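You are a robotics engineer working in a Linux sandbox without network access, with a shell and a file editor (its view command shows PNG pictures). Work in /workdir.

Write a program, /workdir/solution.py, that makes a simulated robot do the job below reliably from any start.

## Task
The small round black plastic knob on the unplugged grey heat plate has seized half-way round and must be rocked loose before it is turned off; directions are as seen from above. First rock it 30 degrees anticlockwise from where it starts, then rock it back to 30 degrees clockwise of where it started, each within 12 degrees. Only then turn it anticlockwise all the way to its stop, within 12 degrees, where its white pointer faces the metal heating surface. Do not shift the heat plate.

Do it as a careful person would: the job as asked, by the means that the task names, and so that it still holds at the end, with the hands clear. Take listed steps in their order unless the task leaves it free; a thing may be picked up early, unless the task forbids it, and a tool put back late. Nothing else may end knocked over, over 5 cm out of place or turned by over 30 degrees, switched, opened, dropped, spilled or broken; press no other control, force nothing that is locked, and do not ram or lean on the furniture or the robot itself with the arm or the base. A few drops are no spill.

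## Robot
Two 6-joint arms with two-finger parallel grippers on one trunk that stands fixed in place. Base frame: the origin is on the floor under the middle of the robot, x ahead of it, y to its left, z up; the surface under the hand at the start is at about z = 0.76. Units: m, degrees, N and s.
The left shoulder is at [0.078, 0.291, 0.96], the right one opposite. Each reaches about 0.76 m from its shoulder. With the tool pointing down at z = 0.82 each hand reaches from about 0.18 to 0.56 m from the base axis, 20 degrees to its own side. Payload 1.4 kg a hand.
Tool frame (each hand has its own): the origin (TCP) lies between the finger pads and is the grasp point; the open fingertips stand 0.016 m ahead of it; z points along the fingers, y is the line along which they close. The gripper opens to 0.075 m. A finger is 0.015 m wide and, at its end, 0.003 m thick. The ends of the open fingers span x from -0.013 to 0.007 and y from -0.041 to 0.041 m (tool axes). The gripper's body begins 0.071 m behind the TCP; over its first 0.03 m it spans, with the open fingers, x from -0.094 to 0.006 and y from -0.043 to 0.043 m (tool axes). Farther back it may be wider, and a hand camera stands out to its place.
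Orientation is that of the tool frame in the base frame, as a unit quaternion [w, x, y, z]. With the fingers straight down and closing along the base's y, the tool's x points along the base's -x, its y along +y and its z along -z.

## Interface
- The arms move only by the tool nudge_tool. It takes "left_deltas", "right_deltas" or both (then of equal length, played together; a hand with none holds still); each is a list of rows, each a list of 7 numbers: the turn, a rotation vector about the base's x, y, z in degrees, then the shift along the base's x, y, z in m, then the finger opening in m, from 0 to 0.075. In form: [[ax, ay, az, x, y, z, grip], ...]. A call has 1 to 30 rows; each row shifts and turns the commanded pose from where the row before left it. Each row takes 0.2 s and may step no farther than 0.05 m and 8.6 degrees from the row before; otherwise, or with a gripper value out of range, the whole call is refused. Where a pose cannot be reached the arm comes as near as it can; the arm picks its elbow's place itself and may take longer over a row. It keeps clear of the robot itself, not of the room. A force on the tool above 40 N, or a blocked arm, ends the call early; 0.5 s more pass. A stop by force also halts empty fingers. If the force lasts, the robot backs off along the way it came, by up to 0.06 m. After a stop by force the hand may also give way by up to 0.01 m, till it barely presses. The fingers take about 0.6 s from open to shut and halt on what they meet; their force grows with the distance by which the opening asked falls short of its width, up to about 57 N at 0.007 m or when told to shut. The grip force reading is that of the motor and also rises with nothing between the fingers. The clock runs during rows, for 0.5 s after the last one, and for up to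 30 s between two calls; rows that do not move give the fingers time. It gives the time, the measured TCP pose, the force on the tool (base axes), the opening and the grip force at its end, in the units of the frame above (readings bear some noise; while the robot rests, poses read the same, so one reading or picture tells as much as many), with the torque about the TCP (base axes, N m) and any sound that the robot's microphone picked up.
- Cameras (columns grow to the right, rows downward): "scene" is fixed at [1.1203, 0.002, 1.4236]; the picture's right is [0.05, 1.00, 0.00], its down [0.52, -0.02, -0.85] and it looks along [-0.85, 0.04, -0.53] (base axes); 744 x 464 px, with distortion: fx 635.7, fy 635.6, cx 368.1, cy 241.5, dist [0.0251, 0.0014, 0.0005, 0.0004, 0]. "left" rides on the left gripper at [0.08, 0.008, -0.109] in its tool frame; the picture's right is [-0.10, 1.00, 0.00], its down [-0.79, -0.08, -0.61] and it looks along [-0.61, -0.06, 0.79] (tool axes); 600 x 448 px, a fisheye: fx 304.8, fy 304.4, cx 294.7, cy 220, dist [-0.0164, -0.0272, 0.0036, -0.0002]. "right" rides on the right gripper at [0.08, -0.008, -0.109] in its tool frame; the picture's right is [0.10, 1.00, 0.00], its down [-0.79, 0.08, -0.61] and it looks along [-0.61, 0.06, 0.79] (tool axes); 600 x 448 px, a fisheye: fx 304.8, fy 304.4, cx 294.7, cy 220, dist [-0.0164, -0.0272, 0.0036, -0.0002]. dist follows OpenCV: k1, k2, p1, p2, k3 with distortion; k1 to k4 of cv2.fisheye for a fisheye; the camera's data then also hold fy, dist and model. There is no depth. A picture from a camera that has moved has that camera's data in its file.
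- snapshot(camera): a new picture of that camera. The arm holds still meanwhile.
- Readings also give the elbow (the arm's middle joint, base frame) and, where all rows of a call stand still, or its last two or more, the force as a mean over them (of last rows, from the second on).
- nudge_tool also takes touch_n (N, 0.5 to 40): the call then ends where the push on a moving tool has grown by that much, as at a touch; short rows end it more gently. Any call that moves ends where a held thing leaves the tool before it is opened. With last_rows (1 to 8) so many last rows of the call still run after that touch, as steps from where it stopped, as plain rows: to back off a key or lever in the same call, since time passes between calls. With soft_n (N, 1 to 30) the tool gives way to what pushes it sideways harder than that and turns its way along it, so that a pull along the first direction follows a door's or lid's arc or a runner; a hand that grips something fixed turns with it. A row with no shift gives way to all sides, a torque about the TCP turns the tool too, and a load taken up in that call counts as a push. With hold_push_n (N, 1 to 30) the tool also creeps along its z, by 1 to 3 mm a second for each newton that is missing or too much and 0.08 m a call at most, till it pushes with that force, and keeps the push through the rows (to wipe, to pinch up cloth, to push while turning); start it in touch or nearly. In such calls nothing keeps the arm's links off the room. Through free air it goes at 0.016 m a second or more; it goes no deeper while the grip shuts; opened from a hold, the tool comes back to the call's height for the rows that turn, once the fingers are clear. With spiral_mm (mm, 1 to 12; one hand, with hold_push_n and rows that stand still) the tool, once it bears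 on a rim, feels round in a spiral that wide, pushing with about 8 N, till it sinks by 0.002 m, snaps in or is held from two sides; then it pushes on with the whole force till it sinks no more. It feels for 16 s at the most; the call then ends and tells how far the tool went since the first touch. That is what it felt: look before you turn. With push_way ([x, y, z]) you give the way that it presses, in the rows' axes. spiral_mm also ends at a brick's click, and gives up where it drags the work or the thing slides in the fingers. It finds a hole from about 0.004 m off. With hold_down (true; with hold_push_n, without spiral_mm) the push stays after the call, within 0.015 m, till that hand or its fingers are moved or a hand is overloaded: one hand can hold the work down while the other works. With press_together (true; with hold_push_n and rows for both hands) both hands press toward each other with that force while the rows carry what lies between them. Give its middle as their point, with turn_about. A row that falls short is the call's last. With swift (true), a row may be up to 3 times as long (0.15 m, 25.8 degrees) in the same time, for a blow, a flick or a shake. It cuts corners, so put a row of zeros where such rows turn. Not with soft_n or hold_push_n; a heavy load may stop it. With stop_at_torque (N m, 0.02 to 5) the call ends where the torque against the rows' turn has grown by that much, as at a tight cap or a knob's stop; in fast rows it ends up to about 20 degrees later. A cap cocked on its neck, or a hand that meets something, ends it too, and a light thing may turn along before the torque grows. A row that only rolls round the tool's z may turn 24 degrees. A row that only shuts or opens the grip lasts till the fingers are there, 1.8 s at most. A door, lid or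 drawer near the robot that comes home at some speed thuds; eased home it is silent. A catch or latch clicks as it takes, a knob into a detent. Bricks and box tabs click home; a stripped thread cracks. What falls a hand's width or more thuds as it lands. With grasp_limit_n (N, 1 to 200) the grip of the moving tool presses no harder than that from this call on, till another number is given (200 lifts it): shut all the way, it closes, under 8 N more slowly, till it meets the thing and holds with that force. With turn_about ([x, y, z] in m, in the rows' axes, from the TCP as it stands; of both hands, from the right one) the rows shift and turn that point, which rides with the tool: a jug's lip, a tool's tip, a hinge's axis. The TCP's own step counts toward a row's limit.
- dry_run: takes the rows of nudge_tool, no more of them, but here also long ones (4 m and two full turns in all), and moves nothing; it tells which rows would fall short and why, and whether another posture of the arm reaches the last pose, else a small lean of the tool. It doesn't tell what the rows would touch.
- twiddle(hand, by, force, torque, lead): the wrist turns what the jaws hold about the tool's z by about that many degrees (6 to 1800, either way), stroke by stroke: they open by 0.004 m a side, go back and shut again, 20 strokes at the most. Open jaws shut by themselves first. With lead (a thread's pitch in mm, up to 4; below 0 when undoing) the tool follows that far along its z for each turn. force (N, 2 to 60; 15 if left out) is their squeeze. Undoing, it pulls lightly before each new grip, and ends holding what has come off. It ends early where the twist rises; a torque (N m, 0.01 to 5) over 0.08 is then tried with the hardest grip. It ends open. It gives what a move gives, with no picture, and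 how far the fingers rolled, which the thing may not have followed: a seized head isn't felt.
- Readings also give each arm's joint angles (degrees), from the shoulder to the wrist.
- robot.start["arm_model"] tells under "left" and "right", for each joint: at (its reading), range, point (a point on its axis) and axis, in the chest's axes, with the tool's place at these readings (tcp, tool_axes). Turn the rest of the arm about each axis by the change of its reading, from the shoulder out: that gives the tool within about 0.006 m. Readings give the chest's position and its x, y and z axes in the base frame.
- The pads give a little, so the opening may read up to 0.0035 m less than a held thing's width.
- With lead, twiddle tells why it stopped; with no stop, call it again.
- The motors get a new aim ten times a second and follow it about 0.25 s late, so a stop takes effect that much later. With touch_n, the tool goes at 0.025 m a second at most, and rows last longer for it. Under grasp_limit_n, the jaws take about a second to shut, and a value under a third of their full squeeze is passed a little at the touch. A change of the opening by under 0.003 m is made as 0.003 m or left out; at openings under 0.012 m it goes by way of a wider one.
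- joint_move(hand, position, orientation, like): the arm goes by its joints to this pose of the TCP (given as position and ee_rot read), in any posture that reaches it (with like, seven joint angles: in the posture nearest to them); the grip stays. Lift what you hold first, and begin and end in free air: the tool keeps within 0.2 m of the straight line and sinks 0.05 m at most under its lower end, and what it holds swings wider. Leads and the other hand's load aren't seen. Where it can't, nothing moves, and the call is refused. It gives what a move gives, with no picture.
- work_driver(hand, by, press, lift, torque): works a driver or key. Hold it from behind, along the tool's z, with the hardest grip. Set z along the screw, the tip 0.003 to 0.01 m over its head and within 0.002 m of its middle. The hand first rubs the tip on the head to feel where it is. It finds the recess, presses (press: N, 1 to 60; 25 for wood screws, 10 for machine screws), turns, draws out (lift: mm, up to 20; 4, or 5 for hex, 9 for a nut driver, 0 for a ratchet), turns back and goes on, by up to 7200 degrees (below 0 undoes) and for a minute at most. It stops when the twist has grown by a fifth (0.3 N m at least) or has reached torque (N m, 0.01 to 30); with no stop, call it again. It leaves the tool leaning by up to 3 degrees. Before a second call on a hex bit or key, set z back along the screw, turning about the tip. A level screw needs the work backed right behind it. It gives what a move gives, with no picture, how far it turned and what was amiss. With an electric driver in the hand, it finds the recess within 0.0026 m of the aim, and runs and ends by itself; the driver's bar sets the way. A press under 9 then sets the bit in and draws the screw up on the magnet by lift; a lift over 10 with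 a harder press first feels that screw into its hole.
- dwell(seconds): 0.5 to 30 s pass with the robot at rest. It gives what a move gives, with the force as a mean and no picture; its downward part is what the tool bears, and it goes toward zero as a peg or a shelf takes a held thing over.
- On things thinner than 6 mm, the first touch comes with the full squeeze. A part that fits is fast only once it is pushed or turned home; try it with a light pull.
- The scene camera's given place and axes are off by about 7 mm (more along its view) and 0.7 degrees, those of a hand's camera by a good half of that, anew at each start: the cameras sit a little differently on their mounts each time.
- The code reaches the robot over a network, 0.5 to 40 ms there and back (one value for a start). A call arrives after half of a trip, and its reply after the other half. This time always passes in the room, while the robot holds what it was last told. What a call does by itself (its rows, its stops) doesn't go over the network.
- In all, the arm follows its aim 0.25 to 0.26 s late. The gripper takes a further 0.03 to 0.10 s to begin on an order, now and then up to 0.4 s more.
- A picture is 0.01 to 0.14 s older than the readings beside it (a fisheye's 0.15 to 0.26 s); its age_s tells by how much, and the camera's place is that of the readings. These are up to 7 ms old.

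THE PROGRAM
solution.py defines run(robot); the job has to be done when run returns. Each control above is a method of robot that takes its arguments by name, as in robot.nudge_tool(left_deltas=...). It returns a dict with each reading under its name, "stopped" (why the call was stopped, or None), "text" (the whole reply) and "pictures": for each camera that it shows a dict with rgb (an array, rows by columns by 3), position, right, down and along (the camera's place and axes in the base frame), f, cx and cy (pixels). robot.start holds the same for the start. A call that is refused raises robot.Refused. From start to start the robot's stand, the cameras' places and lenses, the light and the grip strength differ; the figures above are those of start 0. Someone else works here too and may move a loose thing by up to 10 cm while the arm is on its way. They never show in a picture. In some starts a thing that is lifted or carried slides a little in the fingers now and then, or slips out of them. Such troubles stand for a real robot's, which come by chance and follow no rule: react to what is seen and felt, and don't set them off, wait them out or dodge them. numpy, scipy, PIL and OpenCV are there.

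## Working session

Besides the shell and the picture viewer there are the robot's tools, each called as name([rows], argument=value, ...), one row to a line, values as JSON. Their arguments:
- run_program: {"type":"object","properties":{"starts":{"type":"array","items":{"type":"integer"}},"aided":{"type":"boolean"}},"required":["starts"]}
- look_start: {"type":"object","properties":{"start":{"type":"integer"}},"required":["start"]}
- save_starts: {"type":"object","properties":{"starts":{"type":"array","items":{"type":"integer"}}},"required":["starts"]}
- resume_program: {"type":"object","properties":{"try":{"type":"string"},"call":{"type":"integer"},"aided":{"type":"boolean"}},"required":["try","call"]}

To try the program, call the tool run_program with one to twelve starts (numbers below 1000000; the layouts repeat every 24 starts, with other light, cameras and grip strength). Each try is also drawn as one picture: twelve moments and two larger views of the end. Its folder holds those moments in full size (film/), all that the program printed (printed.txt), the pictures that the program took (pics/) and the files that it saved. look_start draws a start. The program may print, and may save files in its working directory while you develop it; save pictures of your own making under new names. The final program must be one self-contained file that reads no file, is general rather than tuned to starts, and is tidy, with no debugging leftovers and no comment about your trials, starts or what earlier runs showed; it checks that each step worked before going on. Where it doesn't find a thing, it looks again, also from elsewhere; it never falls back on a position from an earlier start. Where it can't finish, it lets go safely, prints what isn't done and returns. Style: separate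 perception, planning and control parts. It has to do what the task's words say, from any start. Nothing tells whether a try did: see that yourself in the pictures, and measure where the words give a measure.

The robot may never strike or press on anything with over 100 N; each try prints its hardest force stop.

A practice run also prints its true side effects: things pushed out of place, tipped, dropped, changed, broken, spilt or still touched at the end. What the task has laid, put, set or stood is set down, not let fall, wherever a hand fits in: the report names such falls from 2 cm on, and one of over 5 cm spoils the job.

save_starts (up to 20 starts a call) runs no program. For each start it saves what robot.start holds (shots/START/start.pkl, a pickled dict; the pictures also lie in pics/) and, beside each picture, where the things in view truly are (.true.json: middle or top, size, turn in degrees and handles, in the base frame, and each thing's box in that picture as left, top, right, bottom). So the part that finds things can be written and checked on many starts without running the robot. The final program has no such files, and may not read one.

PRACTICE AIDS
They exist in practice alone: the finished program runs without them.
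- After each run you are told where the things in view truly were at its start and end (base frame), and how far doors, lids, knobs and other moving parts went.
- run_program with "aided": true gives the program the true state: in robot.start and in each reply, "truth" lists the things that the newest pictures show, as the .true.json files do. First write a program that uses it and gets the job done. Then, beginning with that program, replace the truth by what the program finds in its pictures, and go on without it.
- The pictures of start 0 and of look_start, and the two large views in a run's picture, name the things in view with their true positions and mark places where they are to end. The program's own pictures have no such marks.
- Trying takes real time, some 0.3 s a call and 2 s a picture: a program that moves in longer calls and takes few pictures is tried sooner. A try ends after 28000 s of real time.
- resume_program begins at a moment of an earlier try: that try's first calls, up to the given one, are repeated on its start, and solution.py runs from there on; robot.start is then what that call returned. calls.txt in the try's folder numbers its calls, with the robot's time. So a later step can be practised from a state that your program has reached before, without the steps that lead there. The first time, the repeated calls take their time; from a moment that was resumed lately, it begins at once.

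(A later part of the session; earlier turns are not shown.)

run_program(starts=[1,2,24,33,5,8], aided=true)

```text
start 1: the program ran to its end; ended at 99 s after 78 calls; force stops 0; side effects: none; picture: runs/006_start1/film.png
truly, at the start (base frame, m): heat plate dial middle [0.441, 0.009, 0.812], turned to 90.0 degrees (shut 0.0, open 180.0); heat plate plug middle [0.453, -0.183, 0.781], turned -136.0 degrees; heat plate cord middle [0.494, -0.118, 0.813]; bottle cap middle [0.311, -0.325, 0.883], turned -135.0 degrees; small dish middle [0.375, -0.262, 0.771], turned -135.0 degrees; alcohol bottle middle [0.311, -0.325, 0.824], turned -135.0 degrees; heat plate middle [0.523, -0.028, 0.785], turned -135.0 degrees; phone middle [0.495, -0.339, 0.764], turned -131.0 degrees; small taped carton middle [0.606, -0.207, 0.771], turned -107.0 degrees; bottom cover middle [0.184, -0.205, 0.762], turned -133.0 degrees; phone middle [0.435, -0.407, 0.764], turned -138.0 degrees; screen cloth middle [0.244, -0.409, 0.761], its own corners [[0.246, -0.308, 0.761], [0.148, -0.405, 0.761], [0.241, -0.506, 0.761], [0.339, -0.41, 0.761]], 100% lying open; sealed antistatic bag middle [0.712, -0.118, 0.762]; tester contact pins middle [0.383, -0.503, 0.778], slid to -0.0 (shut 0.0, open 0.002); battery tester middle [0.339, -0.495, 0.771], turned -135.0 degrees; test key middle [0.301, -0.496, 0.776], slid to -0.0 (shut 0.0, open 0.002)
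truly, at the end (base frame, m): heat plate dial middle [0.44, 0.009, 0.812], turned to 0.0 degrees (shut 0.0, open 180.0); bottle cap middle [0.311, -0.325, 0.883], turned -135.0 degrees; alcohol bottle middle [0.311, -0.325, 0.824], turned -135.0 degrees; bottom cover middle [0.184, -0.205, 0.762], turned -133.0 degrees; small dish middle [0.375, -0.262, 0.771], turned -135.0 degrees; heat plate plug middle [0.453, -0.183, 0.781], turned -136.0 degrees; screen cloth middle [0.244, -0.409, 0.761], its own corners [[0.246, -0.308, 0.761], [0.148, -0.405, 0.761], [0.241, -0.506, 0.761], [0.339, -0.41, 0.761]], 100% lying open; heat plate cord middle [0.494, -0.119, 0.813]; phone middle [0.435, -0.407, 0.764], turned -138.0 degrees; test key middle [0.301, -0.496, 0.776], slid to -0.0 (shut 0.0, open 0.002); phone middle [0.495, -0.339, 0.764], turned -131.0 degrees; battery tester middle [0.339, -0.495, 0.771], turned -135.0 degrees; heat plate middle [0.523, -0.028, 0.785], turned -135.0 degrees; small taped carton middle [0.606, -0.207, 0.771], turned -107.0 degrees; opening card middle [0.6, 0.324, 0.763], turned -110.0 degrees; precision screwdriver middle [0.619, 0.207, 0.767], turned 39.0 degrees
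truly, parts that move: heat plate dial turns from 0 (shut) to 180 (open) degrees: 90 at the start, -0 to 120.6 on the way, 0 at the end; tester contact pins slides from 0 (shut) to 2 (open) mm: -0 at the start, -0 to -0 on the way, -0 at the end; test key slides from 0 (shut) to 2 (open) mm: -0 at the start, -0 to -0 on the way, -0 at the end; silver driver swivel turns from 0 (shut) to 360 (open) degrees: -0 at the start, -0 to -0 on the way, -0 at the end; notebook cover turns from 0 (shut) to 180 (open) degrees: -0 at the start, -0 to -0 on the way, -0 at the end; earbud case lid turns from 0 (shut) to 105 (open) degrees: -0 at the start, -0 to -0 on the way, -0 at the end
The pointer starts at -90.6 degrees from OFF.
Rocked to -62.1 degrees.
Rocked to -120.7 degrees.
Done: the knob is at its stop, -0.0 degrees from OFF by sight.

start 2: the program ran to its end; ended at 260 s after 186 calls; force stops 0; side effects: none; picture: runs/006_start2/film.png
truly, at the start (base frame, m): heat plate dial middle [0.476, -0.026, 0.812], turned to 90.0 degrees (shut 0.0, open 180.0); bottle cap middle [0.347, -0.361, 0.883], turned -135.0 degrees; bottom cover middle [0.219, -0.24, 0.762], turned -133.0 degrees; heat plate plug middle [0.488, -0.219, 0.781], turned -136.0 degrees; alcohol bottle middle [0.347, -0.361, 0.824], turned -135.0 degrees; heat plate cord middle [0.53, -0.154, 0.813]; small dish middle [0.41, -0.297, 0.771], turned -135.0 degrees; heat plate middle [0.559, -0.063, 0.785], turned -135.0 degrees; precision screwdriver middle [0.654, 0.172, 0.767], turned 39.0 degrees; screen cloth middle [0.28, -0.445, 0.761], its own corners [[0.282, -0.344, 0.761], [0.184, -0.44, 0.761], [0.277, -0.541, 0.761], [0.375, -0.445, 0.761]], 100% lying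 open; silver driver swivel middle [0.693, 0.124, 0.77], turned to -0.0 degrees (shut 0.0, open 360.0); phone middle [0.53, -0.375, 0.764], turned -131.0 degrees; phone middle [0.47, -0.442, 0.764], turned -138.0 degrees; small taped carton middle [0.641, -0.242, 0.771], turned -107.0 degrees; tweezers leg middle [0.707, 0.234, 0.768], turned to -0.0 degrees (shut 0.0, open 5.0); memory stick middle [0.737, 0.047, 0.775], turned -132.0 degrees
truly, at the end (base frame, m): heat plate dial middle [0.476, -0.026, 0.812], turned to 0.1 degrees (shut 0.0, open 180.0); bottle cap middle [0.347, -0.361, 0.883], turned -135.0 degrees; bottom cover middle [0.219, -0.24, 0.762], turned -133.0 degrees; alcohol bottle middle [0.347, -0.361, 0.824], turned -135.0 degrees; small dish middle [0.41, -0.297, 0.771], turned -135.0 degrees; heat plate plug middle [0.488, -0.219, 0.781], turned -136.0 degrees; screen cloth middle [0.28, -0.445, 0.761], its own corners [[0.282, -0.344, 0.761], [0.184, -0.44, 0.761], [0.277, -0.541, 0.761], [0.375, -0.445, 0.761]], 100% lying open; heat plate cord middle [0.53, -0.154, 0.813]; phone middle [0.47, -0.442, 0.764], turned -138.0 degrees; test key middle [0.337, -0.532, 0.776], slid to -0.0 (shut 0.0, open 0.002); phone middle [0.53, -0.375, 0.764], turned -131.0 degrees; heat plate middle [0.559, -0.064, 0.785], turned -135.0 degrees; battery tester middle [0.375, -0.53, 0.771], turned -135.0 degrees; small taped carton middle [0.641, -0.242, 0.771], turned -107.0 degrees
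truly, parts that move: heat plate dial turns from 0 (shut) to 180 (open) degrees: 90 at the start, -0 to 120.2 on the way, 0.1 at the end; silver driver swivel turns from 0 (shut) to 360 (open) degrees: -0 at the start, -0 to -0 on the way, -0 at the end; tweezers leg turns from 0 (shut) to 5 (open) degrees: -0 at the start, -0 to -0 on the way, -0 at the end; test key slides from 0 (shut) to 2 (open) mm: -0 at the start, -0 to -0 on the way, -0 at the end; notebook cover turns from 0 (shut) to 180 (open) degrees: -0 at the start, -0 to -0 on the way, -0 at the end; earbud case lid turns from 0 (shut) to 105 (open) degrees: -0 at the start, -0 to -0 on the way, -0 at the end
The pointer starts at -90.3 degrees from OFF.
Letting go, because the heat plate isn't where it was.
Letting go, because the heat plate isn't where it was.
Letting go, because the heat plate isn't where it was.
Rocked to -60.6 degrees.
Rocked to -118.6 degrees.
Done: the knob is at its stop, 1.0 degrees from OFF by sight.

start 24: the program ran to its end; ended at 110 s after 86 calls; force stops 0; side effects: none; picture: runs/006_start24/film.png
truly, at the start (base frame, m): heat plate dial middle [0.405, 0.045, 0.812], turned to 90.0 degrees (shut 0.0, open 180.0); heat plate cord middle [0.459, -0.083, 0.813]; heat plate plug middle [0.417, -0.148, 0.781], turned -136.0 degrees; bottle cap middle [0.276, -0.29, 0.883], turned -135.0 degrees; small dish middle [0.339, -0.226, 0.771], turned -135.0 degrees; heat plate middle [0.488, 0.007, 0.785], turned -135.0 degrees; alcohol bottle middle [0.276, -0.29, 0.824], turned -135.0 degrees; precision screwdriver middle [0.584, 0.243, 0.767], turned 39.0 degrees; bottom cover middle [0.148, -0.17, 0.762], turned -133.0 degrees; opening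 card middle [0.564, 0.359, 0.763], turned -110.0 degrees; silver driver swivel middle [0.623, 0.195, 0.77], turned to -0.0 degrees (shut 0.0, open 360.0); tweezers leg middle [0.637, 0.304, 0.768], turned to -0.0 degrees (shut 0.0, open 5.0); tweezers middle [0.646, 0.306, 0.768], turned -20.0 degrees; small taped carton middle [0.571, -0.172, 0.771], turned -107.0 degrees; phone middle [0.46, -0.304, 0.764], turned -131.0 degrees; toothbrush middle [0.658, 0.259, 0.77], turned -31.0 degrees
truly, at the end (base frame, m): heat plate dial middle [0.405, 0.045, 0.812], turned to 0.0 degrees (shut 0.0, open 180.0); bottle cap middle [0.276, -0.29, 0.883], turned -135.0 degrees; alcohol bottle middle [0.276, -0.29, 0.824], turned -135.0 degrees; small dish middle [0.339, -0.226, 0.771], turned -135.0 degrees; bottom cover middle [0.148, -0.17, 0.762], turned -133.0 degrees; heat plate plug middle [0.417, -0.148, 0.781], turned -136.0 degrees; screen cloth middle [0.209, -0.374, 0.761], its own corners [[0.211, -0.273, 0.761], [0.113, -0.37, 0.761], [0.206, -0.471, 0.761], [0.304, -0.374, 0.761]], 100% lying open; heat plate cord middle [0.459, -0.083, 0.813]; phone middle [0.4, -0.371, 0.764], turned -138.0 degrees; phone middle [0.46, -0.304, 0.764], turned -131.0 degrees; test key middle [0.266, -0.461, 0.776], slid to -0.0 (shut 0.0, open 0.002); battery tester middle [0.304, -0.46, 0.771], turned -135.0 degrees; heat plate middle [0.488, 0.007, 0.785], turned -135.0 degrees; small taped carton middle [0.571, -0.172, 0.771], turned -107.0 degrees; precision screwdriver middle [0.584, 0.243, 0.767], turned 39.0 degrees; opening card middle [0.564, 0.359, 0.763], turned -110.0 degrees
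truly, parts that move: heat plate dial turns from 0 (shut) to 180 (open) degrees: 90 at the start, -0 to 120 on the way, 0 at the end; silver driver swivel turns from 0 (shut) to 360 (open) degrees: -0 at the start, -0 to -0 on the way, -0 at the end; tweezers leg turns from 0 (shut) to 5 (open) degrees: -0 at the start, -0 to -0 on the way, -0 at the end; test key slides from 0 (shut) to 2 (open) mm: -0 at the start, -0 to -0 on the way, -0 at the end; notebook cover turns from 0 (shut) to 180 (open) degrees: -0 at the start, -0 to -0 on the way, -0 at the end; earbud case lid turns from 0 (shut) to 105 (open) degrees: -0 at the start, -0 to -0 on the way, -0 at the end
The pointer starts at -89.7 degrees from OFF.
Rocked to -59.5 degrees.
Rocked to -119.4 degrees.
Done: the knob is at its stop, 0.4 degrees from OFF by sight.

start 33: the program ran to its end; ended at 96 s after 73 calls; force stops 0; side effects: none; picture: runs/006_start33/film.png
truly, at the start (base frame, m): heat plate dial middle [0.405, 0.045, 0.812], turned to 90.0 degrees (shut 0.0, open 180.0); heat plate plug middle [0.417, -0.148, 0.781], turned -136.0 degrees; heat plate cord middle [0.459, -0.083, 0.813]; bottle cap middle [0.276, -0.29, 0.883], turned -135.0 degrees; small dish middle [0.339, -0.226, 0.771], turned -135.0 degrees; alcohol bottle middle [0.276, -0.29, 0.824], turned -135.0 degrees; precision screwdriver middle [0.584, 0.243, 0.767], turned 39.0 degrees; opening card middle [0.564, 0.359, 0.763], turned -110.0 degrees; heat plate middle [0.488, 0.007, 0.785], turned -135.0 degrees; phone middle [0.46, -0.304, 0.764], turned -131.0 degrees; silver driver swivel middle [0.623, 0.195, 0.77], turned to -0.0 degrees (shut 0.0, open 360.0); small taped carton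 middle [0.571, -0.172, 0.771], turned -107.0 degrees; tweezers leg middle [0.637, 0.304, 0.768], turned to -0.0 degrees (shut 0.0, open 5.0); tweezers middle [0.646, 0.306, 0.768], turned -20.0 degrees; spudger middle [0.651, 0.325, 0.765], turned 165.0 degrees; bottom cover middle [0.148, -0.17, 0.762], turned -133.0 degrees
truly, at the end (base frame, m): heat plate dial middle [0.405, 0.045, 0.812], turned to 0.1 degrees (shut 0.0, open 180.0); bottle cap middle [0.276, -0.29, 0.883], turned -135.0 degrees; alcohol bottle middle [0.276, -0.29, 0.824], turned -135.0 degrees; small dish middle [0.339, -0.226, 0.771], turned -135.0 degrees; bottom cover middle [0.148, -0.17, 0.762], turned -133.0 degrees; heat plate plug middle [0.417, -0.148, 0.781], turned -136.0 degrees; screen cloth middle [0.209, -0.374, 0.761], its own corners [[0.211, -0.273, 0.761], [0.113, -0.37, 0.761], [0.206, -0.471, 0.761], [0.304, -0.374, 0.761]], 100% lying open; heat plate cord middle [0.459, -0.083, 0.813]; phone middle [0.4, -0.371, 0.764], turned -138.0 degrees; phone middle [0.46, -0.304, 0.764], turned -131.0 degrees; test key middle [0.266, -0.461, 0.776], slid to -0.0 (shut 0.0, open 0.002); battery tester middle [0.304, -0.46, 0.771], turned -135.0 degrees; heat plate middle [0.488, 0.007, 0.785], turned -135.0 degrees; small taped carton middle [0.571, -0.172, 0.771], turned -107.0 degrees; precision screwdriver middle [0.584, 0.243, 0.767], turned 39.0 degrees; opening card middle [0.564, 0.359, 0.763], turned -110.0 degrees
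truly, parts that move: heat plate dial turns from 0 (shut) to 180 (open) degrees: 90 at the start, -0 to 119.6 on the way, 0.1 at the end; silver driver swivel turns from 0 (shut) to 360 (open) degrees: -0 at the start, -0 to -0 on the way, -0 at the end; tweezers leg turns from 0 (shut) to 5 (open) degrees: -0 at the start, -0 to -0 on the way, -0 at the end; tester contact pins slides from 0 (shut) to 2 (open) mm: -0 at the start, -0 to -0 on the way, -0 at the end; test key slides from 0 (shut) to 2 (open) mm: -0 at the start, -0 to -0 on the way, -0 at the end; notebook cover turns from 0 (shut) to 180 (open) degrees: -0 at the start, -0 to -0 on the way, -0 at the end; earbud case lid turns from 0 (shut) to 105 (open) degrees: -0 at the start, -0 to -0 on the way, -0 at the end
The pointer starts at -90.1 degrees from OFF.
Rocked to -60.1 degrees.
Rocked to -118.3 degrees.
Done: the knob is at its stop, 0.5 degrees from OFF by sight.

start 5: the program ran to its end; ended at 204 s after 152 calls; force stops 0; side effects: none; picture: runs/006_start5/film.png
truly, at the start (base frame, m): heat plate dial middle [0.476, -0.026, 0.812], turned to 90.0 degrees (shut 0.0, open 180.0); bottle cap middle [0.346, -0.361, 0.883], turned -135.0 degrees; bottom cover middle [0.219, -0.24, 0.762], turned -133.0 degrees; heat plate plug middle [0.488, -0.219, 0.781], turned -136.0 degrees; alcohol bottle middle [0.346, -0.361, 0.824], turned -135.0 degrees; heat plate cord middle [0.53, -0.154, 0.813]; small dish middle [0.41, -0.297, 0.771], turned -135.0 degrees; heat plate middle [0.559, -0.064, 0.785], turned -135.0 degrees; precision screwdriver middle [0.654, 0.172, 0.767], turned 39.0 degrees; opening card middle [0.635, 0.288, 0.763], turned -110.0 degrees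; silver driver swivel middle [0.694, 0.124, 0.77], turned to -0.0 degrees (shut 0.0, open 360.0); screen cloth middle [0.28, -0.445, 0.761], its own corners [[0.282, -0.344, 0.761], [0.183, -0.44, 0.761], [0.277, -0.542, 0.761], [0.375, -0.445, 0.761]], 100% lying open; phone middle [0.53, -0.375, 0.764], turned -131.0 degrees; tweezers leg middle [0.707, 0.233, 0.768], turned to -0.0 degrees (shut 0.0, open 5.0); phone middle [0.47, -0.442, 0.764], turned -138.0 degrees; toothbrush middle [0.729, 0.188, 0.77], turned -31.0 degrees
truly, at the end (base frame, m): heat plate dial middle [0.477, -0.025, 0.812], turned to 0.0 degrees (shut 0.0, open 180.0); bottle cap middle [0.346, -0.361, 0.883], turned -135.0 degrees; bottom cover middle [0.219, -0.24, 0.762], turned -133.0 degrees; alcohol bottle middle [0.346, -0.361, 0.824], turned -135.0 degrees; small dish middle [0.41, -0.297, 0.771], turned -135.0 degrees; heat plate plug middle [0.49, -0.22, 0.781], turned -129.0 degrees; screen cloth middle [0.28, -0.445, 0.761], its own corners [[0.282, -0.344, 0.761], [0.183, -0.44, 0.761], [0.277, -0.542, 0.761], [0.375, -0.445, 0.761]], 100% lying open; heat plate cord middle [0.529, -0.159, 0.82]; phone middle [0.47, -0.442, 0.764], turned -138.0 degrees; test key middle [0.337, -0.532, 0.776], slid to -0.0 (shut 0.0, open 0.002); phone middle [0.53, -0.375, 0.764], turned -131.0 degrees; battery tester middle [0.375, -0.53, 0.771], turned -135.0 degrees; heat plate middle [0.561, -0.06, 0.785], turned -133.0 degrees; small taped carton middle [0.641, -0.243, 0.771], turned -107.0 degrees
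truly, parts that move: heat plate dial turns from 0 (shut) to 180 (open) degrees: 90 at the start, -0 to 119.8 on the way, 0 at the end; silver driver swivel turns from 0 (shut) to 360 (open) degrees: -0 at the start, -0 to -0 on the way, -0 at the end; tweezers leg turns from 0 (shut) to 5 (open) degrees: -0 at the start, -0 to -0 on the way, -0 at the end; test key slides from 0 (shut) to 2 (open) mm: -0 at the start, -0 to -0 on the way, -0 at the end; notebook cover turns from 0 (shut) to 180 (open) degrees: -0 at the start, -0 to -0 on the way, -0 at the end; earbud case lid turns from 0 (shut) to 105 (open) degrees: -0 at the start, -0 to -0 on the way, -0 at the end
The pointer starts at -90.6 degrees from OFF.
Letting go, because the heat plate isn't where it was.
Letting go, because the heat plate isn't where it was.
Rocked to -60.3 degrees.
Rocked to -119.3 degrees.
Done: the knob is at its stop, 0.3 degrees from OFF by sight.

start 8: the program ran to its end; ended at 273 s after 190 calls; force stops 0; side effects: none; picture: runs/006_start8/film.png
truly, at the start (base frame, m): heat plate dial middle [0.476, -0.026, 0.812], turned to 90.0 degrees (shut 0.0, open 180.0); bottle cap middle [0.346, -0.361, 0.883], turned -135.0 degrees; heat plate plug middle [0.488, -0.219, 0.781], turned -136.0 degrees; small dish middle [0.41, -0.297, 0.771], turned -135.0 degrees; alcohol bottle middle [0.346, -0.361, 0.824], turned -135.0 degrees; heat plate cord middle [0.53, -0.154, 0.813]; bottom cover middle [0.219, -0.24, 0.762], turned -133.0 degrees; heat plate middle [0.559, -0.064, 0.785], turned -135.0 degrees; phone middle [0.53, -0.375, 0.764], turned -131.0 degrees; screen cloth middle [0.28, -0.445, 0.761], its own corners [[0.282, -0.344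, 0.761], [0.183, -0.44, 0.761], [0.277, -0.542, 0.761], [0.375, -0.445, 0.761]], 100% lying open; phone middle [0.47, -0.442, 0.764], turned -138.0 degrees; small taped carton middle [0.641, -0.243, 0.771], turned -107.0 degrees; test key middle [0.337, -0.532, 0.776], slid to -0.0 (shut 0.0, open 0.002); battery tester middle [0.375, -0.53, 0.771], turned -135.0 degrees; precision screwdriver middle [0.654, 0.172, 0.767], turned 39.0 degrees; opening card middle [0.635, 0.288, 0.763], turned -110.0 degrees
truly, at the end (base frame, m): heat plate dial middle [0.476, -0.024, 0.812], turned to 0.2 degrees (shut 0.0, open 180.0); bottle cap middle [0.346, -0.361, 0.883], turned -135.0 degrees; bottom cover middle [0.219, -0.24, 0.762], turned -133.0 degrees; alcohol bottle middle [0.346, -0.361, 0.824], turned -135.0 degrees; small dish middle [0.41, -0.297, 0.771], turned -135.0 degrees; heat plate plug middle [0.49, -0.22, 0.781], turned -129.0 degrees; screen cloth middle [0.28, -0.445, 0.761], its own corners [[0.282, -0.344, 0.761], [0.183, -0.44, 0.761], [0.277, -0.542, 0.761], [0.375, -0.445, 0.761]], 100% lying open; heat plate cord middle [0.529, -0.158, 0.82]; phone middle [0.47, -0.442, 0.764], turned -138.0 degrees; test key middle [0.337, -0.532, 0.776], slid to -0.0 (shut 0.0, open 0.002); phone middle [0.53, -0.375, 0.764], turned -131.0 degrees; battery tester middle [0.375, -0.53, 0.771], turned -135.0 degrees; heat plate middle [0.56, -0.058, 0.785], turned -133.0 degrees; small taped carton middle [0.641, -0.243, 0.771], turned -107.0 degrees
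truly, parts that move: heat plate dial turns from 0 (shut) to 180 (open) degrees: 90 at the start, -0 to 118.8 on the way, 0.2 at the end; test key slides from 0 (shut) to 2 (open) mm: -0 at the start, -0 to -0 on the way, -0 at the end; notebook cover turns from 0 (shut) to 180 (open) degrees: -0 at the start, -0 to -0 on the way, -0 at the end; silver driver swivel turns from 0 (shut) to 360 (open) degrees: -0 at the start, -0 to -0 on the way, -0 at the end; earbud case lid turns from 0 (shut) to 105 (open) degrees: -0 at the start, -0 to -0 on the way, -0 at the end; tweezers leg turns from 0 (shut) to 5 (open) degrees: -0 at the start, -0 to -0 on the way, -0 at the end
The pointer starts at -89.9 degrees from OFF.
Letting go, because the heat plate isn't where it was.
Letting go, because the heat plate isn't where it was.
Letting go, because the heat plate isn't where it was.
Rocked to -60.9 degrees.
Rocked to -119.4 degrees.
Letting go, because the heat plate isn't where it was.
Done: the knob is at its stop, -0.7 degrees from OFF by sight.
```

```bash
cd /workdir; tr -s ' ' < runs/006_start5/dev.txt | sed 's/, 0.802//; s/lag.*F/F/' | awk 'NR<=14 || NR>=24'; echo; tr -s ' ' < runs/006_start8/dev.txt | sed 's/, 0.802//; s/lag.*F/F/' | tail -7;  grep Plan runs/006_start[28]/dev.txt | cut -d, -f2-
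```

```text
Plan(hand='right', heading=np.float64(78.70813330477552), lean=13.5, sweep=68)
ptr -90.57714072517032 drift [-1.4 0.7 0.2 -6. -2.2 -0.3]
19 sw -30 ptr -89.5 (90.0, [0.476, -0.026], -135.0) trk [-0.1 -0.3 0.2 0.2 0.5 -0. ] rel [-0.6 0.6 -0.4 -0.4 -2.9 29.1] F [ 3. 2. -1.] Tz -0.03 w 0.042
26 sw -30 ptr -89.7 (90.0, [0.476, -0.026], -135.0) trk [ 0.1 0.1 0.2 -1.4 1.4 -0.1] rel [ 0.1 -0.3 -0.1 2.1 -0.7 23.9] F [-1. -1. -1.] Tz 0.02 w 0.042
Plan(hand='right', heading=np.float64(78.71274524092911), lean=13.5, sweep=68)
ptr -90.64352454020768 drift [-1.3 0.7 0.3 -6.3 -1.4 -0.3]
54 sw -30 ptr -89.7 (90.0, [0.476, -0.026], -135.0) trk [ 0. -0.3 0.1 -0.1 1. 0.3] rel [-0.8 1.2 -0.3 -0.1 -4.6 27.6] F [ 3. 2. -1.] Tz -0.04 w 0.042
58 sw -30 ptr -88.7 (90.0, [0.476, -0.026], -135.0) trk [ 0. 0. 0.2 -1.3 1.5 -0.1] rel [ 0.1 -0.1 -0.2 2.4 -2.5 22.4] F [ 6. 4. -0.] Tz -0.02 w 0.042
64 sw -30 ptr -88.6 (90.0, [0.476, -0.026], -135.0) trk [ 0. 0.1 0. -0.5 -0.5 -0.8] rel [ 0.2 -0.1 0.2 -0.2 0.9 9.8] F [-4. -3. 0.] Tz 0.03 w 0.042
Plan(hand='right', heading=np.float64(88.6043104467804), lean=13.5, sweep=68)
ptr -90.16802859462982 drift [-1.5 0.3 0.3 -5.2 -3.5 -0.4]
97 sw -30 ptr -90.8 (90.0, [0.477, -0.025], -133.0) trk [ 0.5 -0.1 0.2 0. 0.8 0.2] rel [-1.4 1.2 -0.8 -2.7 -3.9 26.7] F [-1. 0. -1.] Tz -0.05 w 0.042
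99 sw -30 ptr -90.6 (90.0, [0.477, -0.025], -133.0) trk [-0.1 0.1 -0. 0.1 -0. 0. ] rel [-0.2 0.4 -0. 0.1 -0.7 23.6] F [7. 5. 0.] Tz -0.05 w 0.042
108 sw -30 ptr -90.7 (90.0, [0.477, -0.025], -133.0) trk [-0.2 0. -0. -1. 0. -0.5] rel [ 0.2 -0.2 0.1 1.9 0.4 10.1] F [-3. -2. 1.] Tz -0.03 w 0.042
130 sw -30 ptr -90.0 (91.0, [0.477, -0.025], -133.0) trk [-0.1 -0.2 -0. 0.6 -0.2 -0.4] rel [ 0.6 0.8 -0.8 -0. -0.1 0.3] F [4. 3. 1.] Tz -0.07 w 0.0232
132 sw -15 ptr -75.3 (76.1, [0.477, -0.025], -133.0) trk [-0.2 0.1 -0. 0. 0. -0.4] rel [ 0.7 0.3 -0.7 0.1 -0. 0.2] F [-2. -1. -0.] Tz -0.05 w 0.0232
134 sw -0 ptr -60.2 (61.0, [0.477, -0.025], -133.0) trk [-0.3 0.1 -0. 0.1 0.3 -0.2] rel [ 0.8 -0.1 -0.7 0.2 -0.1 0.1] F [4. 2. 1.] Tz -0.05 w 0.0232
136 sw 15 ptr -45.6 (46.0, [0.477, -0.025], -133.0) trk [-0.2 0.1 0. 0.3 0.6 -0.6] rel [ 0.7 -0.3 -0.6 -0. -0. 0.4] F [5. 4. 1.] Tz -0.08 w 0.0232
138 sw 30 ptr -29.5 (31.2, [0.477, -0.025], -133.0) trk [ 0.1 0.3 -0.1 0.2 0.8 -0.6] rel [ 0.2 -0.3 -0.7 -0.2 0. 0.6] F [4. 3. 1.] Tz -0.05 w 0.0232
140 sw 45 ptr -14.7 (16.1, [0.477, -0.025], -133.0) trk [-0. 0.5 -0.1 0.3 0. -0.3] rel [-0.2 -0.4 -0.6 0.1 -0.1 0.2] F [-7. -4. -1.] Tz -0.04 w 0.0232
142 sw 60 ptr -1.9 (1.2, [0.477, -0.025], -133.0) trk [-0.2 0.4 -0.1 0.9 -0.2 0.5] rel [-0.4 -0.3 -0.4 0.3 -0. -0.2] F [-8. -4. -1.] Tz -0.03 w 0.0232
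150 sw 63 ptr 0.3 (0.0, [0.477, -0.025], -133.0) trk [-0.3 -0.1 -0.3 2.4 -0.9 0.4] rel [ 0.7 -0.1 -1.2 -11.2 4. 40.3] F [-2. -0. -2.] Tz -0.06 w 0.075

156 sw 1 ptr -59.6 (60.1, [0.476, -0.024], -133.0) trk [ 0.2 0.2 -0. -0.1 -0.2 -0.1] rel [-0.2 -0.4 -1.3 1.7 -0. -1.9] F [ 1. -1. 2.] Tz -0.05 w 0.0234
158 sw 16 ptr -44.2 (45.4, [0.476, -0.024], -133.0) trk [ 0.2 0.3 0. 0.1 -0.2 -0.2] rel [-0.2 -0.3 -1.5 1.7 -0.1 -1.8] F [ 1. -1. 3.] Tz -0.08 w 0.0234
160 sw 31 ptr -29.7 (31.1, [0.476, -0.024], -133.0) trk [ 0.1 0.3 -0. 0.3 -0.5 -0.4] rel [-0.1 -0.3 -2.3 1.6 -0.1 -1.6] F [-3. -4. 1.] Tz -0.1 w 0.0234
162 sw 46 ptr -14.6 (15.8, [0.476, -0.024], -133.0) trk [ 0.2 0.5 -0. 0.8 -0.5 -1. ] rel [-0.5 0. -2. 1.4 0. -1.4] F [-4. -5. 1.] Tz -0.08 w 0.0234
164 sw 60 ptr 0.9 (0.9, [0.476, -0.024], -133.0) trk [ 0.4 0.6 -0.2 1. -0.8 -1.1] rel [-0.6 0.4 -1.7 1.6 0. -1.4] F [-6. -6. 0.] Tz -0.05 w 0.0234
Plan(hand='right', heading=np.float64(77.58914432311042), lean=13.5, sweep=68)
ptr -0.6730006665017072 drift [-0.8 -0.3 0.5 -3.3 1.6 -0.2]
 heading=np.float64(78.10562259317123), lean=13.5, sweep=68)
 heading=np.float64(78.03648701811579), lean=13.5, sweep=68)
 heading=np.float64(90.14006584255446), lean=13.5, sweep=68)
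 heading=np.float64(66.1194073596551), lean=13.5, sweep=68)
 heading=np.float64(79.60266703389942), lean=13.5, sweep=68)
 heading=np.float64(79.62991502660975), lean=13.5, sweep=68)
 heading=np.float64(91.61433138280483), lean=13.5, sweep=68)
 heading=np.float64(65.62731524472287), lean=13.5, sweep=68)
 heading=np.float64(77.58914432311042), lean=13.5, sweep=68)
```

View /workdir/runs/006_start5/film.png

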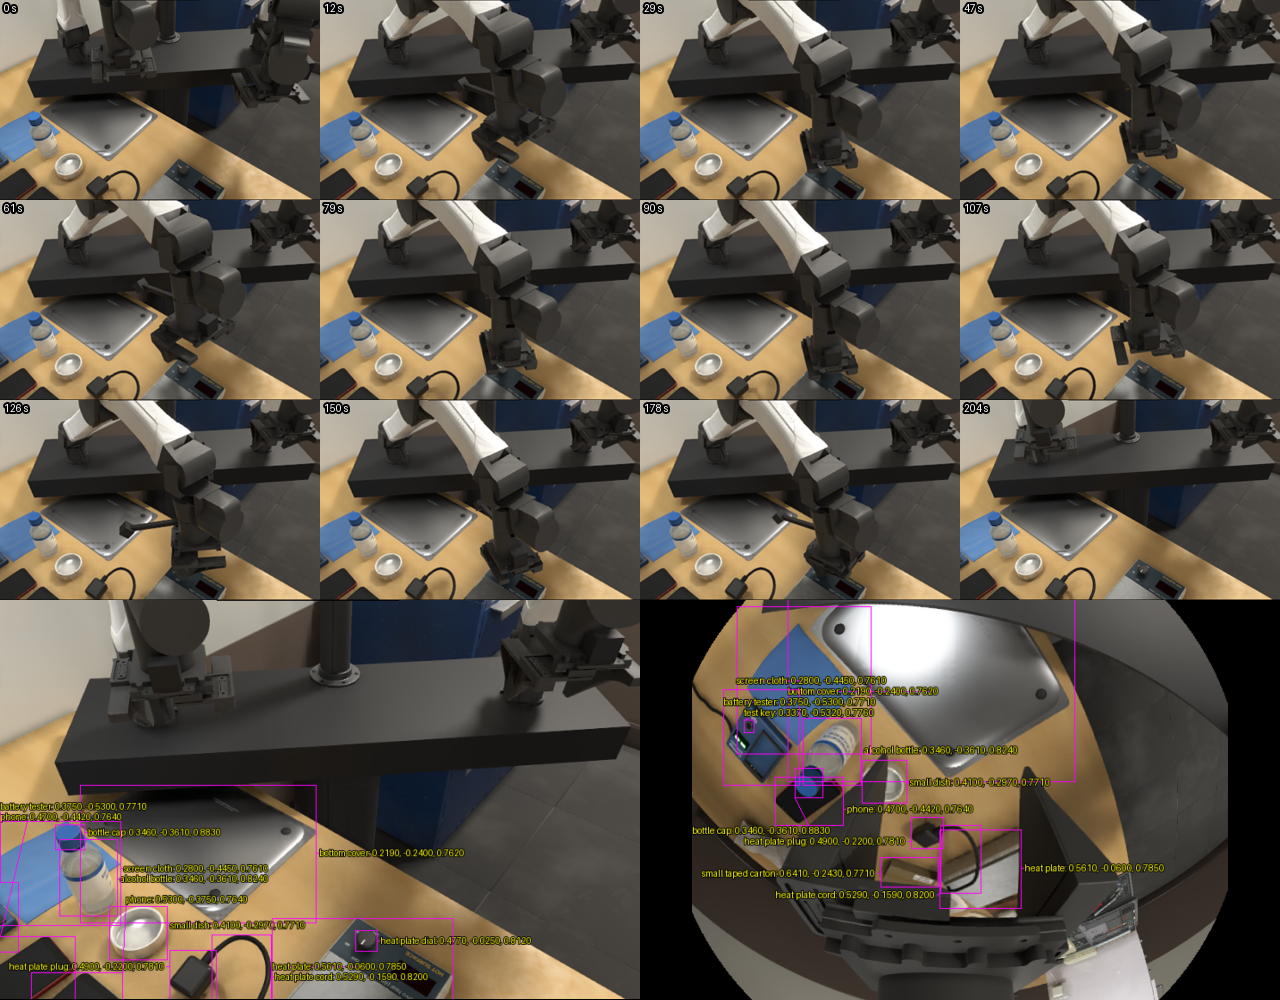

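```bash
cd /workdir; ls; cat src/perception.py
```

```text
ba.pkl
ba.py
cam.py
fing.py
fing2.py
mont.py
mounts.pkl
pics
runs
shots
solution.py
src
start0
t1.py
t2.py
t3.py
tab.py
v
"""Rock the heat plate's seized knob loose, then turn it to its OFF stop.

Perception fits a model of the plate's control panel to the pictures, reads the
knob's pointer, and finds the hand camera's true mount from the fingers' outline.
Planning picks a hand and a leaning grip that keeps the wrist over the knob, so
that the arm's big joints hardly move and the plate is not dragged.
Control steers the fingers onto the knob by sight and turns it in short steps,
reading the pointer after each.

Poses are 4 x 4 matrices, lengths are in m and angles in degrees. The plate frame
has its origin where the knob's axis meets the panel, x toward the heating surface
and z up; pointer angles count anticlockwise from its x, so that OFF is 0.
"""
from dataclasses import dataclass

import cv2
import numpy as np
from numpy.linalg import inv, norm
from scipy.ndimage import gaussian_filter1d
from scipy.spatial.transform import Rotation

# ------------------------------------------------------------------ geometry


def pose(turn=(0, 0, 0), shift=(0, 0, 0)):
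    """The pose with this rotation vector and position."""
    matrix = np.eye(4)
    matrix[:3, :3] = Rotation.from_rotvec(turn, degrees=True).as_matrix()
    matrix[:3, 3] = shift
    return matrix


def turn_of(matrix):
    return Rotation.from_matrix(matrix[:3, :3]).as_rotvec(degrees=True)


def yaw_of(matrix):
    return np.degrees(np.arctan2(matrix[1, 0], matrix[0, 0]))


def difference(start, goal):
    """The turn and the shift, in the base's axes, that lead from start to goal."""
    return np.r_[turn_of(goal @ inv(start)), goal[:3, 3] - start[:3, 3]]


def displaced(start, step):
    """The pose that such a turn and shift lead to."""
    return pose(turn_of(pose(step[:3]) @ start), start[:3, 3] + step[3:])


def transform(matrix, points):
    return points @ matrix[:3, :3].T + matrix[:3, 3]


def wrap(angle):
    return (angle + 180.0) % 360.0 - 180.0


# ---------------------------------------------------------------- perception

# The heat plate's shape; rectangles are (x from, x to, y from, y to) in its frame.
PANEL = (-0.0270, 0.0300, -0.0300, 0.0940)
DISPLAY = (-0.0088, 0.0128, 0.0402, 0.0859)
WARNING = (-0.0235, -0.0185, 0.0410, 0.0880)
HEATING_SURFACE = (0.0340, 0.1950, -0.0260, 0.0900)
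HEATING_SURFACE_TOP = 0.008
PANEL_OVER_BENCH = 0.042
KNOB_RADIUS = 0.011
KNOB_MIDDLE = 0.011
KNOB_TOP = 0.0162
POINTER_SPAN = (0.0040, 0.0092)

# A shut finger's outline as the hand camera sees it, in the tool frame: down its
# inner face's far edge, round the tip and up its outer ridge.
FINGER = np.array([[-0.0472, 0.0021, -0.0320], [-0.0177, 0.0000, 0.0000],
                   [-0.0049, 0.0001, 0.0150], [0.0062, 0.0001, 0.0150],
                   [0.0062, 0.0027, 0.0150], [0.0064, 0.0074, -0.0123],
                   [0.0066, 0.0222, -0.0480]])
FINGER_SAMPLES = (10, 5, 3, 1, 7, 10)


class View:
    """A picture with its lens, its reported pose and, for a hand camera, the grip's opening."""

    def __init__(self, picture, opening=None):
        self.lens = picture
        self.opening = opening
        rgb = np.asarray(picture["rgb"], np.float32)
        self.grey = rgb.mean(axis=2)
        self.warmth = np.log((rgb[..., 0] + 10) / (rgb[..., 2] + 10))
        self.clear = np.zeros_like(self.grey)
        self.clear[3:-3, 3:-3] = 1
        axes = np.column_stack([picture["right"], picture["down"], picture["along"]])
        self.pose = pose(turn_of(axes), picture["position"])

    def project(self, points):
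        """Pixels of points in the camera's frame; those out of its field land off the picture."""
        x, y, z = np.moveaxis(points, -1, 0)
        k = self.lens.get("dist", np.zeros(5))
        radius = np.hypot(x, y) + 1e-12
        angle = np.arctan2(radius, z)
        if self.lens.get("model") == "fisheye":
            a2 = angle ** 2
            scale = angle * (1 + a2 * (k[0] + a2 * (k[1] + a2 * (k[2] + a2 * k[3])))) / radius
            u, v = x * scale, y * scale
        else:
            x, y = x / np.maximum(z, 1e-3), y / np.maximum(z, 1e-3)
            r2 = x * x + y * y
            scale = 1 + r2 * (k[0] + r2 * (k[1] + r2 * k[4]))
            u = x * scale + 2 * k[2] * x * y + k[3] * (r2 + 2 * x * x)
            v = y * scale + 2 * k[3] * x * y + k[2] * (r2 + 2 * y * y)
        pixels = np.stack([self.lens["cx"] + u * self.lens["f"],
                           self.lens["cy"] + v * self.lens.get("fy", self.lens["f"])], axis=-1)
        return np.where((angle < 1.05)[..., None], pixels, -100.0)

    def mask_gripper(self, mount):
        """Mark the pixels that the fingers and the gripper's body cover."""
        base = [[0.007, 0.027, -0.066], [0.007, 0.002, -0.072], [-0.062, 0.003, -0.048]]
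        for side in (-1, 1):
            corners = finger_corners(np.vstack([FINGER, base]), side, self.opening)
            polygon = np.rint(self.project(transform(inv(mount), corners))).astype(np.int32)
            cv2.fillPoly(self.clear, [polygon], 0)
            cv2.polylines(self.clear, [polygon], True, 0, 7)
            self.clear[polygon[len(FINGER) - 1, 1] + 25:] = 0

    def shows(self, pixels):
        return sample(self.clear, pixels) > 0.99


def sample(image, pixels):
    """The image's values at a list or a grid of pixels."""
    grid = np.asarray(pixels, np.float32).reshape(len(pixels), -1, 2)
    return cv2.remap(image, grid, None, cv2.INTER_LINEAR).reshape(pixels.shape[:-1])


def finger_corners(corners, side, opening):
    return (corners + [0, opening / 2, 0]) * [1, side, 1]


def outline(corners, counts):
    """Points along a polyline, each with a second one just ahead of it: shape (n, 2, 3)."""
    pieces = []
    for start, end, count in zip(corners, corners[1:], counts):
        points = start + (np.arange(count)[:, None] + 0.5) / count * (end - start)
        pieces.append(np.stack([points, points + 1e-4 * (end - start) / norm(end - start)], 1))
    return np.concatenate(pieces)


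def rectangle_outline(box, short, long):
    x0, x1, y0, y1 = box
    corners = np.array([[x0, y0, 0], [x0, y1, 0], [x1, y1, 0], [x1, y0, 0], [x0, y0, 0]])
    return outline(corners, (long, short, long, short))


def fingers_outline(opening):
    return np.concatenate([
        outline(finger_corners(FINGER, 1, opening), FINGER_SAMPLES),
        outline(finger_corners(FINGER, -1, opening)[::-1], FINGER_SAMPLES[::-1])])


def inside(points, box, margin=0.0):
    x, y = points[..., 0], points[..., 1]
    return ((x > box[0] - margin) & (x < box[1] + margin)
            & (y > box[2] - margin) & (y < box[3] + margin))


def project_outline(view, edges, placing):
    """Pixels and outward normals of an outline that runs clockwise in the picture."""
    pixels = view.project(transform(placing, edges))
    along = pixels[:, 1] - pixels[:, 0]
    normals = along[:, ::-1] * [1, -1] / (norm(along, axis=1, keepdims=True) + 1e-12)
    return pixels[:, 0], normals


def find_edges(view, edges, placing, reach):
    """Match outline points to the strongest outward brightening within reach pixels."""
    pixels, normals = project_outline(view, edges, placing)
    pitch, pad = 0.25, 8
    offsets = np.arange(-reach - pad * pitch, reach + (pad + 0.5) * pitch, pitch)
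    profiles = sample(view.grey, pixels[:, None] + normals[:, None] * offsets[:, None])
    slopes = gaussian_filter1d(profiles, 2.5, axis=1, order=1) / pitch
    peaks = slopes >= np.maximum(np.roll(slopes, 1, axis=1), np.roll(slopes, -1, axis=1))
    best = np.argmax((peaks * slopes / (profiles + 15))[:, pad:-pad], axis=1) + pad
    before, peak, after = (slopes[np.arange(len(best)), best + i] for i in (-1, 0, 1))
    found = (peak >= np.maximum(before, after)) & (peak > 2.5)
    offset = offsets[best] + 0.5 * pitch * (before - after) / (before - 2 * peak + after - 1e-9)
    return edges[found, 0], (pixels + normals * offset[:, None])[found], normals[found]


def fit_outlines(outlines, guess, spread, reaches):
    """Fit a thing's pose in the camera's frame to (view, outline) pairs.

    spread tells how far each of its three turns and shifts may lie from the guess.
    """
    def misfit(change):
        placing = guess @ pose(*np.split(change * spread, 2))
        return np.concatenate([
            np.sum((view.project(transform(placing, points)) - pixels) * normals, axis=1)
            for view, points, pixels, normals in matches])

    change, placing = np.zeros(6), guess
    for reach in reaches:
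        matches = [(view, *find_edges(view, edges, placing, reach)) for view, edges in outlines]
        for scale in (reach, reach / 2, reach / 4, reach / 4):
            error = misfit(change)
            slopes = np.column_stack([(misfit(change + 1e-3 * e) - error) / 1e-3
                                      for e in np.eye(6)])
            weighted = slopes.T / (scale ** 2 + error ** 2)
            change = change - np.linalg.solve(weighted @ slopes + np.eye(6),
                                              weighted @ error + change)
        placing = guess @ pose(*np.split(change * spread, 2))
    return placing


def support(view, edges, placing):
    """The share of an outline that lies on edges in the picture."""
    if len(edges) < 6:
        return 0.0
    points, pixels, _ = find_edges(view, edges, placing, 1.5)
    gaps = norm(view.project(transform(placing, points)) - pixels, axis=1)
    return np.sum(gaps < 0.8) / len(edges)


def find_mount(views, nominal):
    """The hand camera's pose in the tool frame, or None if the fingers don't stand out."""
    steps = np.linspace(-0.015, 0.015, 21)
    shifts = np.stack(np.meshgrid(steps, steps, steps), axis=-1).reshape(-1, 3)
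    outlines = [(view, fingers_outline(view.opening)) for view in views]
    score = np.zeros(len(shifts))
    for view, edges in outlines:
        down, right = np.gradient(cv2.GaussianBlur(np.log(view.grey + 10), (0, 0), 2))
        strength = np.hypot(right, down) + 0.02
        _, normals = project_outline(view, edges, inv(nominal))
        pixels = view.project(transform(inv(nominal), edges[:, 0] + shifts[:, None]))
        score += sample(right / strength, pixels) @ normals[:, 0]
        score += sample(down / strength, pixels) @ normals[:, 1]
    guess = inv(nominal) @ pose(shift=shifts[np.argmax(score)])
    placing = fit_outlines(outlines, guess, np.repeat([0.4, 0.004], 3), (4, 2, 1.5))
    share = np.mean([support(view, edges, placing) for view, edges in outlines])
    return inv(placing) if share > 0.5 else None


def exposed(view, placing, points):
    """Which points on the panel are hidden by neither gripper, knob nor heating surface."""
    rays = inv(placing)[:3, 3] - points
    rays = rays / np.maximum(rays[:, 2:], 1e-6)
    hidden = inside(points + rays * HEATING_SURFACE_TOP, HEATING_SURFACE, 0.001)
    for height in (KNOB_TOP / 2, KNOB_TOP):
        hidden |= norm((points + rays * height)[:, :2], axis=1) < KNOB_RADIUS + 0.002
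    return ~hidden & view.shows(view.project(transform(placing, points)))


def has_panel_colours(view, placing):
    """Whether the display is darker and the warning yellower than the panel, where they show."""
    def level(image, box):
        grid = np.meshgrid(np.linspace(*box[:2], 7)[1:-1], np.linspace(*box[2:], 30)[1:-1], 0)
        points = np.stack(grid, axis=-1).reshape(-1, 3)
        points = points[exposed(view, placing, points)]
        if len(points) < 20:
            return np.nan
        return sample(image, view.project(transform(placing, points))).mean()

    bare = (WARNING[1] + 0.001, DISPLAY[0] - 0.001, KNOB_RADIUS * 2, DISPLAY[3])
    too_light = level(view.grey, DISPLAY) > 0.8 * level(view.grey, bare)
    too_blue = level(view.warmth, WARNING) < level(view.warmth, bare) + 0.1
    return not (too_light or too_blue)


def fit_plate(view, guess, tilt):
    """Refine the plate's pose in the camera's frame; None if the picture doesn't bear it out."""
    edges = np.concatenate([rectangle_outline(PANEL, 16, 30), rectangle_outline(DISPLAY, 8, 16)])
    spread = np.array([tilt, tilt, 5.0, 0.01, 0.01, 0.01])
    wide = np.clip(0.003 * view.lens["f"] / norm(guess[:3, 3]), 2.5, 7)
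    # From a rough guess, the panel's rear edge is easily mistaken for the heating surface's.
    distinct = edges[edges[:, 0, 0] < PANEL[1]]
    placing = guess
    for chosen, reaches in ((distinct, (wide, wide / 2)), (edges, (2, 1.5))):
        visible = chosen[exposed(view, placing, chosen[:, 0])]
        if len(visible) < 0.3 * len(chosen):
            return None
        placing = fit_outlines([(view, visible)], placing, spread, reaches)
    crosswise = visible[:, 0, 0] == visible[:, 1, 0]
    share = min(support(view, visible[part], placing) for part in (crosswise, ~crosswise))
    return placing if share > 0.6 and has_panel_colours(view, placing) else None


def panel_candidates(view, frame, extent, yaws):
    """Poses, best first, at which the panel's pattern shows in the plane z = 0 of frame."""
    pitch, half = 0.002, 41
    middle = np.array([0.005, np.mean(PANEL[2:]), 0.0])

    def grid(count):
        steps = np.arange(-count, count + 1) * pitch
        return np.stack(np.meshgrid(steps, steps, 0, indexing="ij"), axis=-1)[:, :, 0]

    def total(image, kernel):
        return cv2.matchTemplate(image, kernel, cv2.TM_CCORR)

    plane = grid(int(extent / pitch) + half) + middle
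    pixels = view.project(transform(frame, plane))
    seen = view.shows(pixels).astype(np.float32)
    image = np.log((sample(view.grey, pixels) + 15) / 80) * seen
    found = []
    for yaw in yaws:
        spots = transform(pose((0, 0, -yaw), middle), grid(half))
        used = (inside(spots, PANEL, 0.005)
                | inside(spots - [0.016, 0, 0], PANEL)).astype(np.float32)
        boxes = [inside(spots, box) for box in (DISPLAY, WARNING, PANEL, HEATING_SURFACE)]
        pattern = np.select(boxes, [-1.0, 0.2, -0.1, 0.4], 0.55).astype(np.float32) * used
        count = np.maximum(total(seen, used), 1)
        mean_image, mean_pattern = total(image, used) / count, total(seen, pattern) / count
        covariance = total(image, pattern) / count - mean_image * mean_pattern
        variances = (np.maximum(total(image ** 2, used) / count - mean_image ** 2, 0.02)
                     * np.maximum(total(seen, pattern ** 2) / count - mean_pattern ** 2, 0.05))
        coverage = count / used.sum()
        score = covariance / np.sqrt(variances) * coverage ** 0.15 * (coverage > 0.45)
        peaks = (score == cv2.dilate(score, np.ones((15, 15)))) & (score > 0.5)
        for row, column in np.argwhere(peaks):
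            centre = plane[row + half, column + half]
            found.append((score[row, column], pose((0, 0, yaw), centre) @ pose(shift=-middle)))
    found.sort(key=lambda item: -item[0])
    return [frame @ candidate for _, candidate in found[:12]]


def search_plate(view, frame, extent, yaws, tilt):
    """Search round frame (given in the camera's frame) for the plate; its pose there, or None."""
    for candidate in panel_candidates(view, frame, extent, yaws):
        placing = fit_plate(view, candidate, tilt)
        if placing is not None:
            return placing
    return None


def read_pointer(view, placing):
    """The white pointer's angle in the plate frame, or None if it doesn't stand out."""
    angles = np.arange(-180.0, 180.0, 0.5)
    outward = np.column_stack([np.cos(np.radians(angles)), np.sin(np.radians(angles)), 0 * angles])
    across = np.cross([0, 0, 1], outward)
    bar = outward[:, None] * np.linspace(*POINTER_SPAN, 12)[:, None] + [0, 0, KNOB_TOP]

    def stripe(offset):
        return sample(view.grey, view.project(transform(placing, bar + offset * across[:, None])))

    white = (stripe(-0.0006) + stripe(0) + stripe(0.0006)) / 3
    contrast = np.mean(white - (stripe(-0.0022) + stripe(0.0022)) / 2, axis=1)
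    best = np.argmax(contrast)
    away = wrap(angles - angles[best])
    if contrast[best] < max(8.0, 2 * contrast[abs(away) > 40].max()):
        return None
    weights = np.maximum(contrast - contrast[best] / 2, 0)
    return float(wrap(angles[best] + weights @ away / weights.sum()))
```

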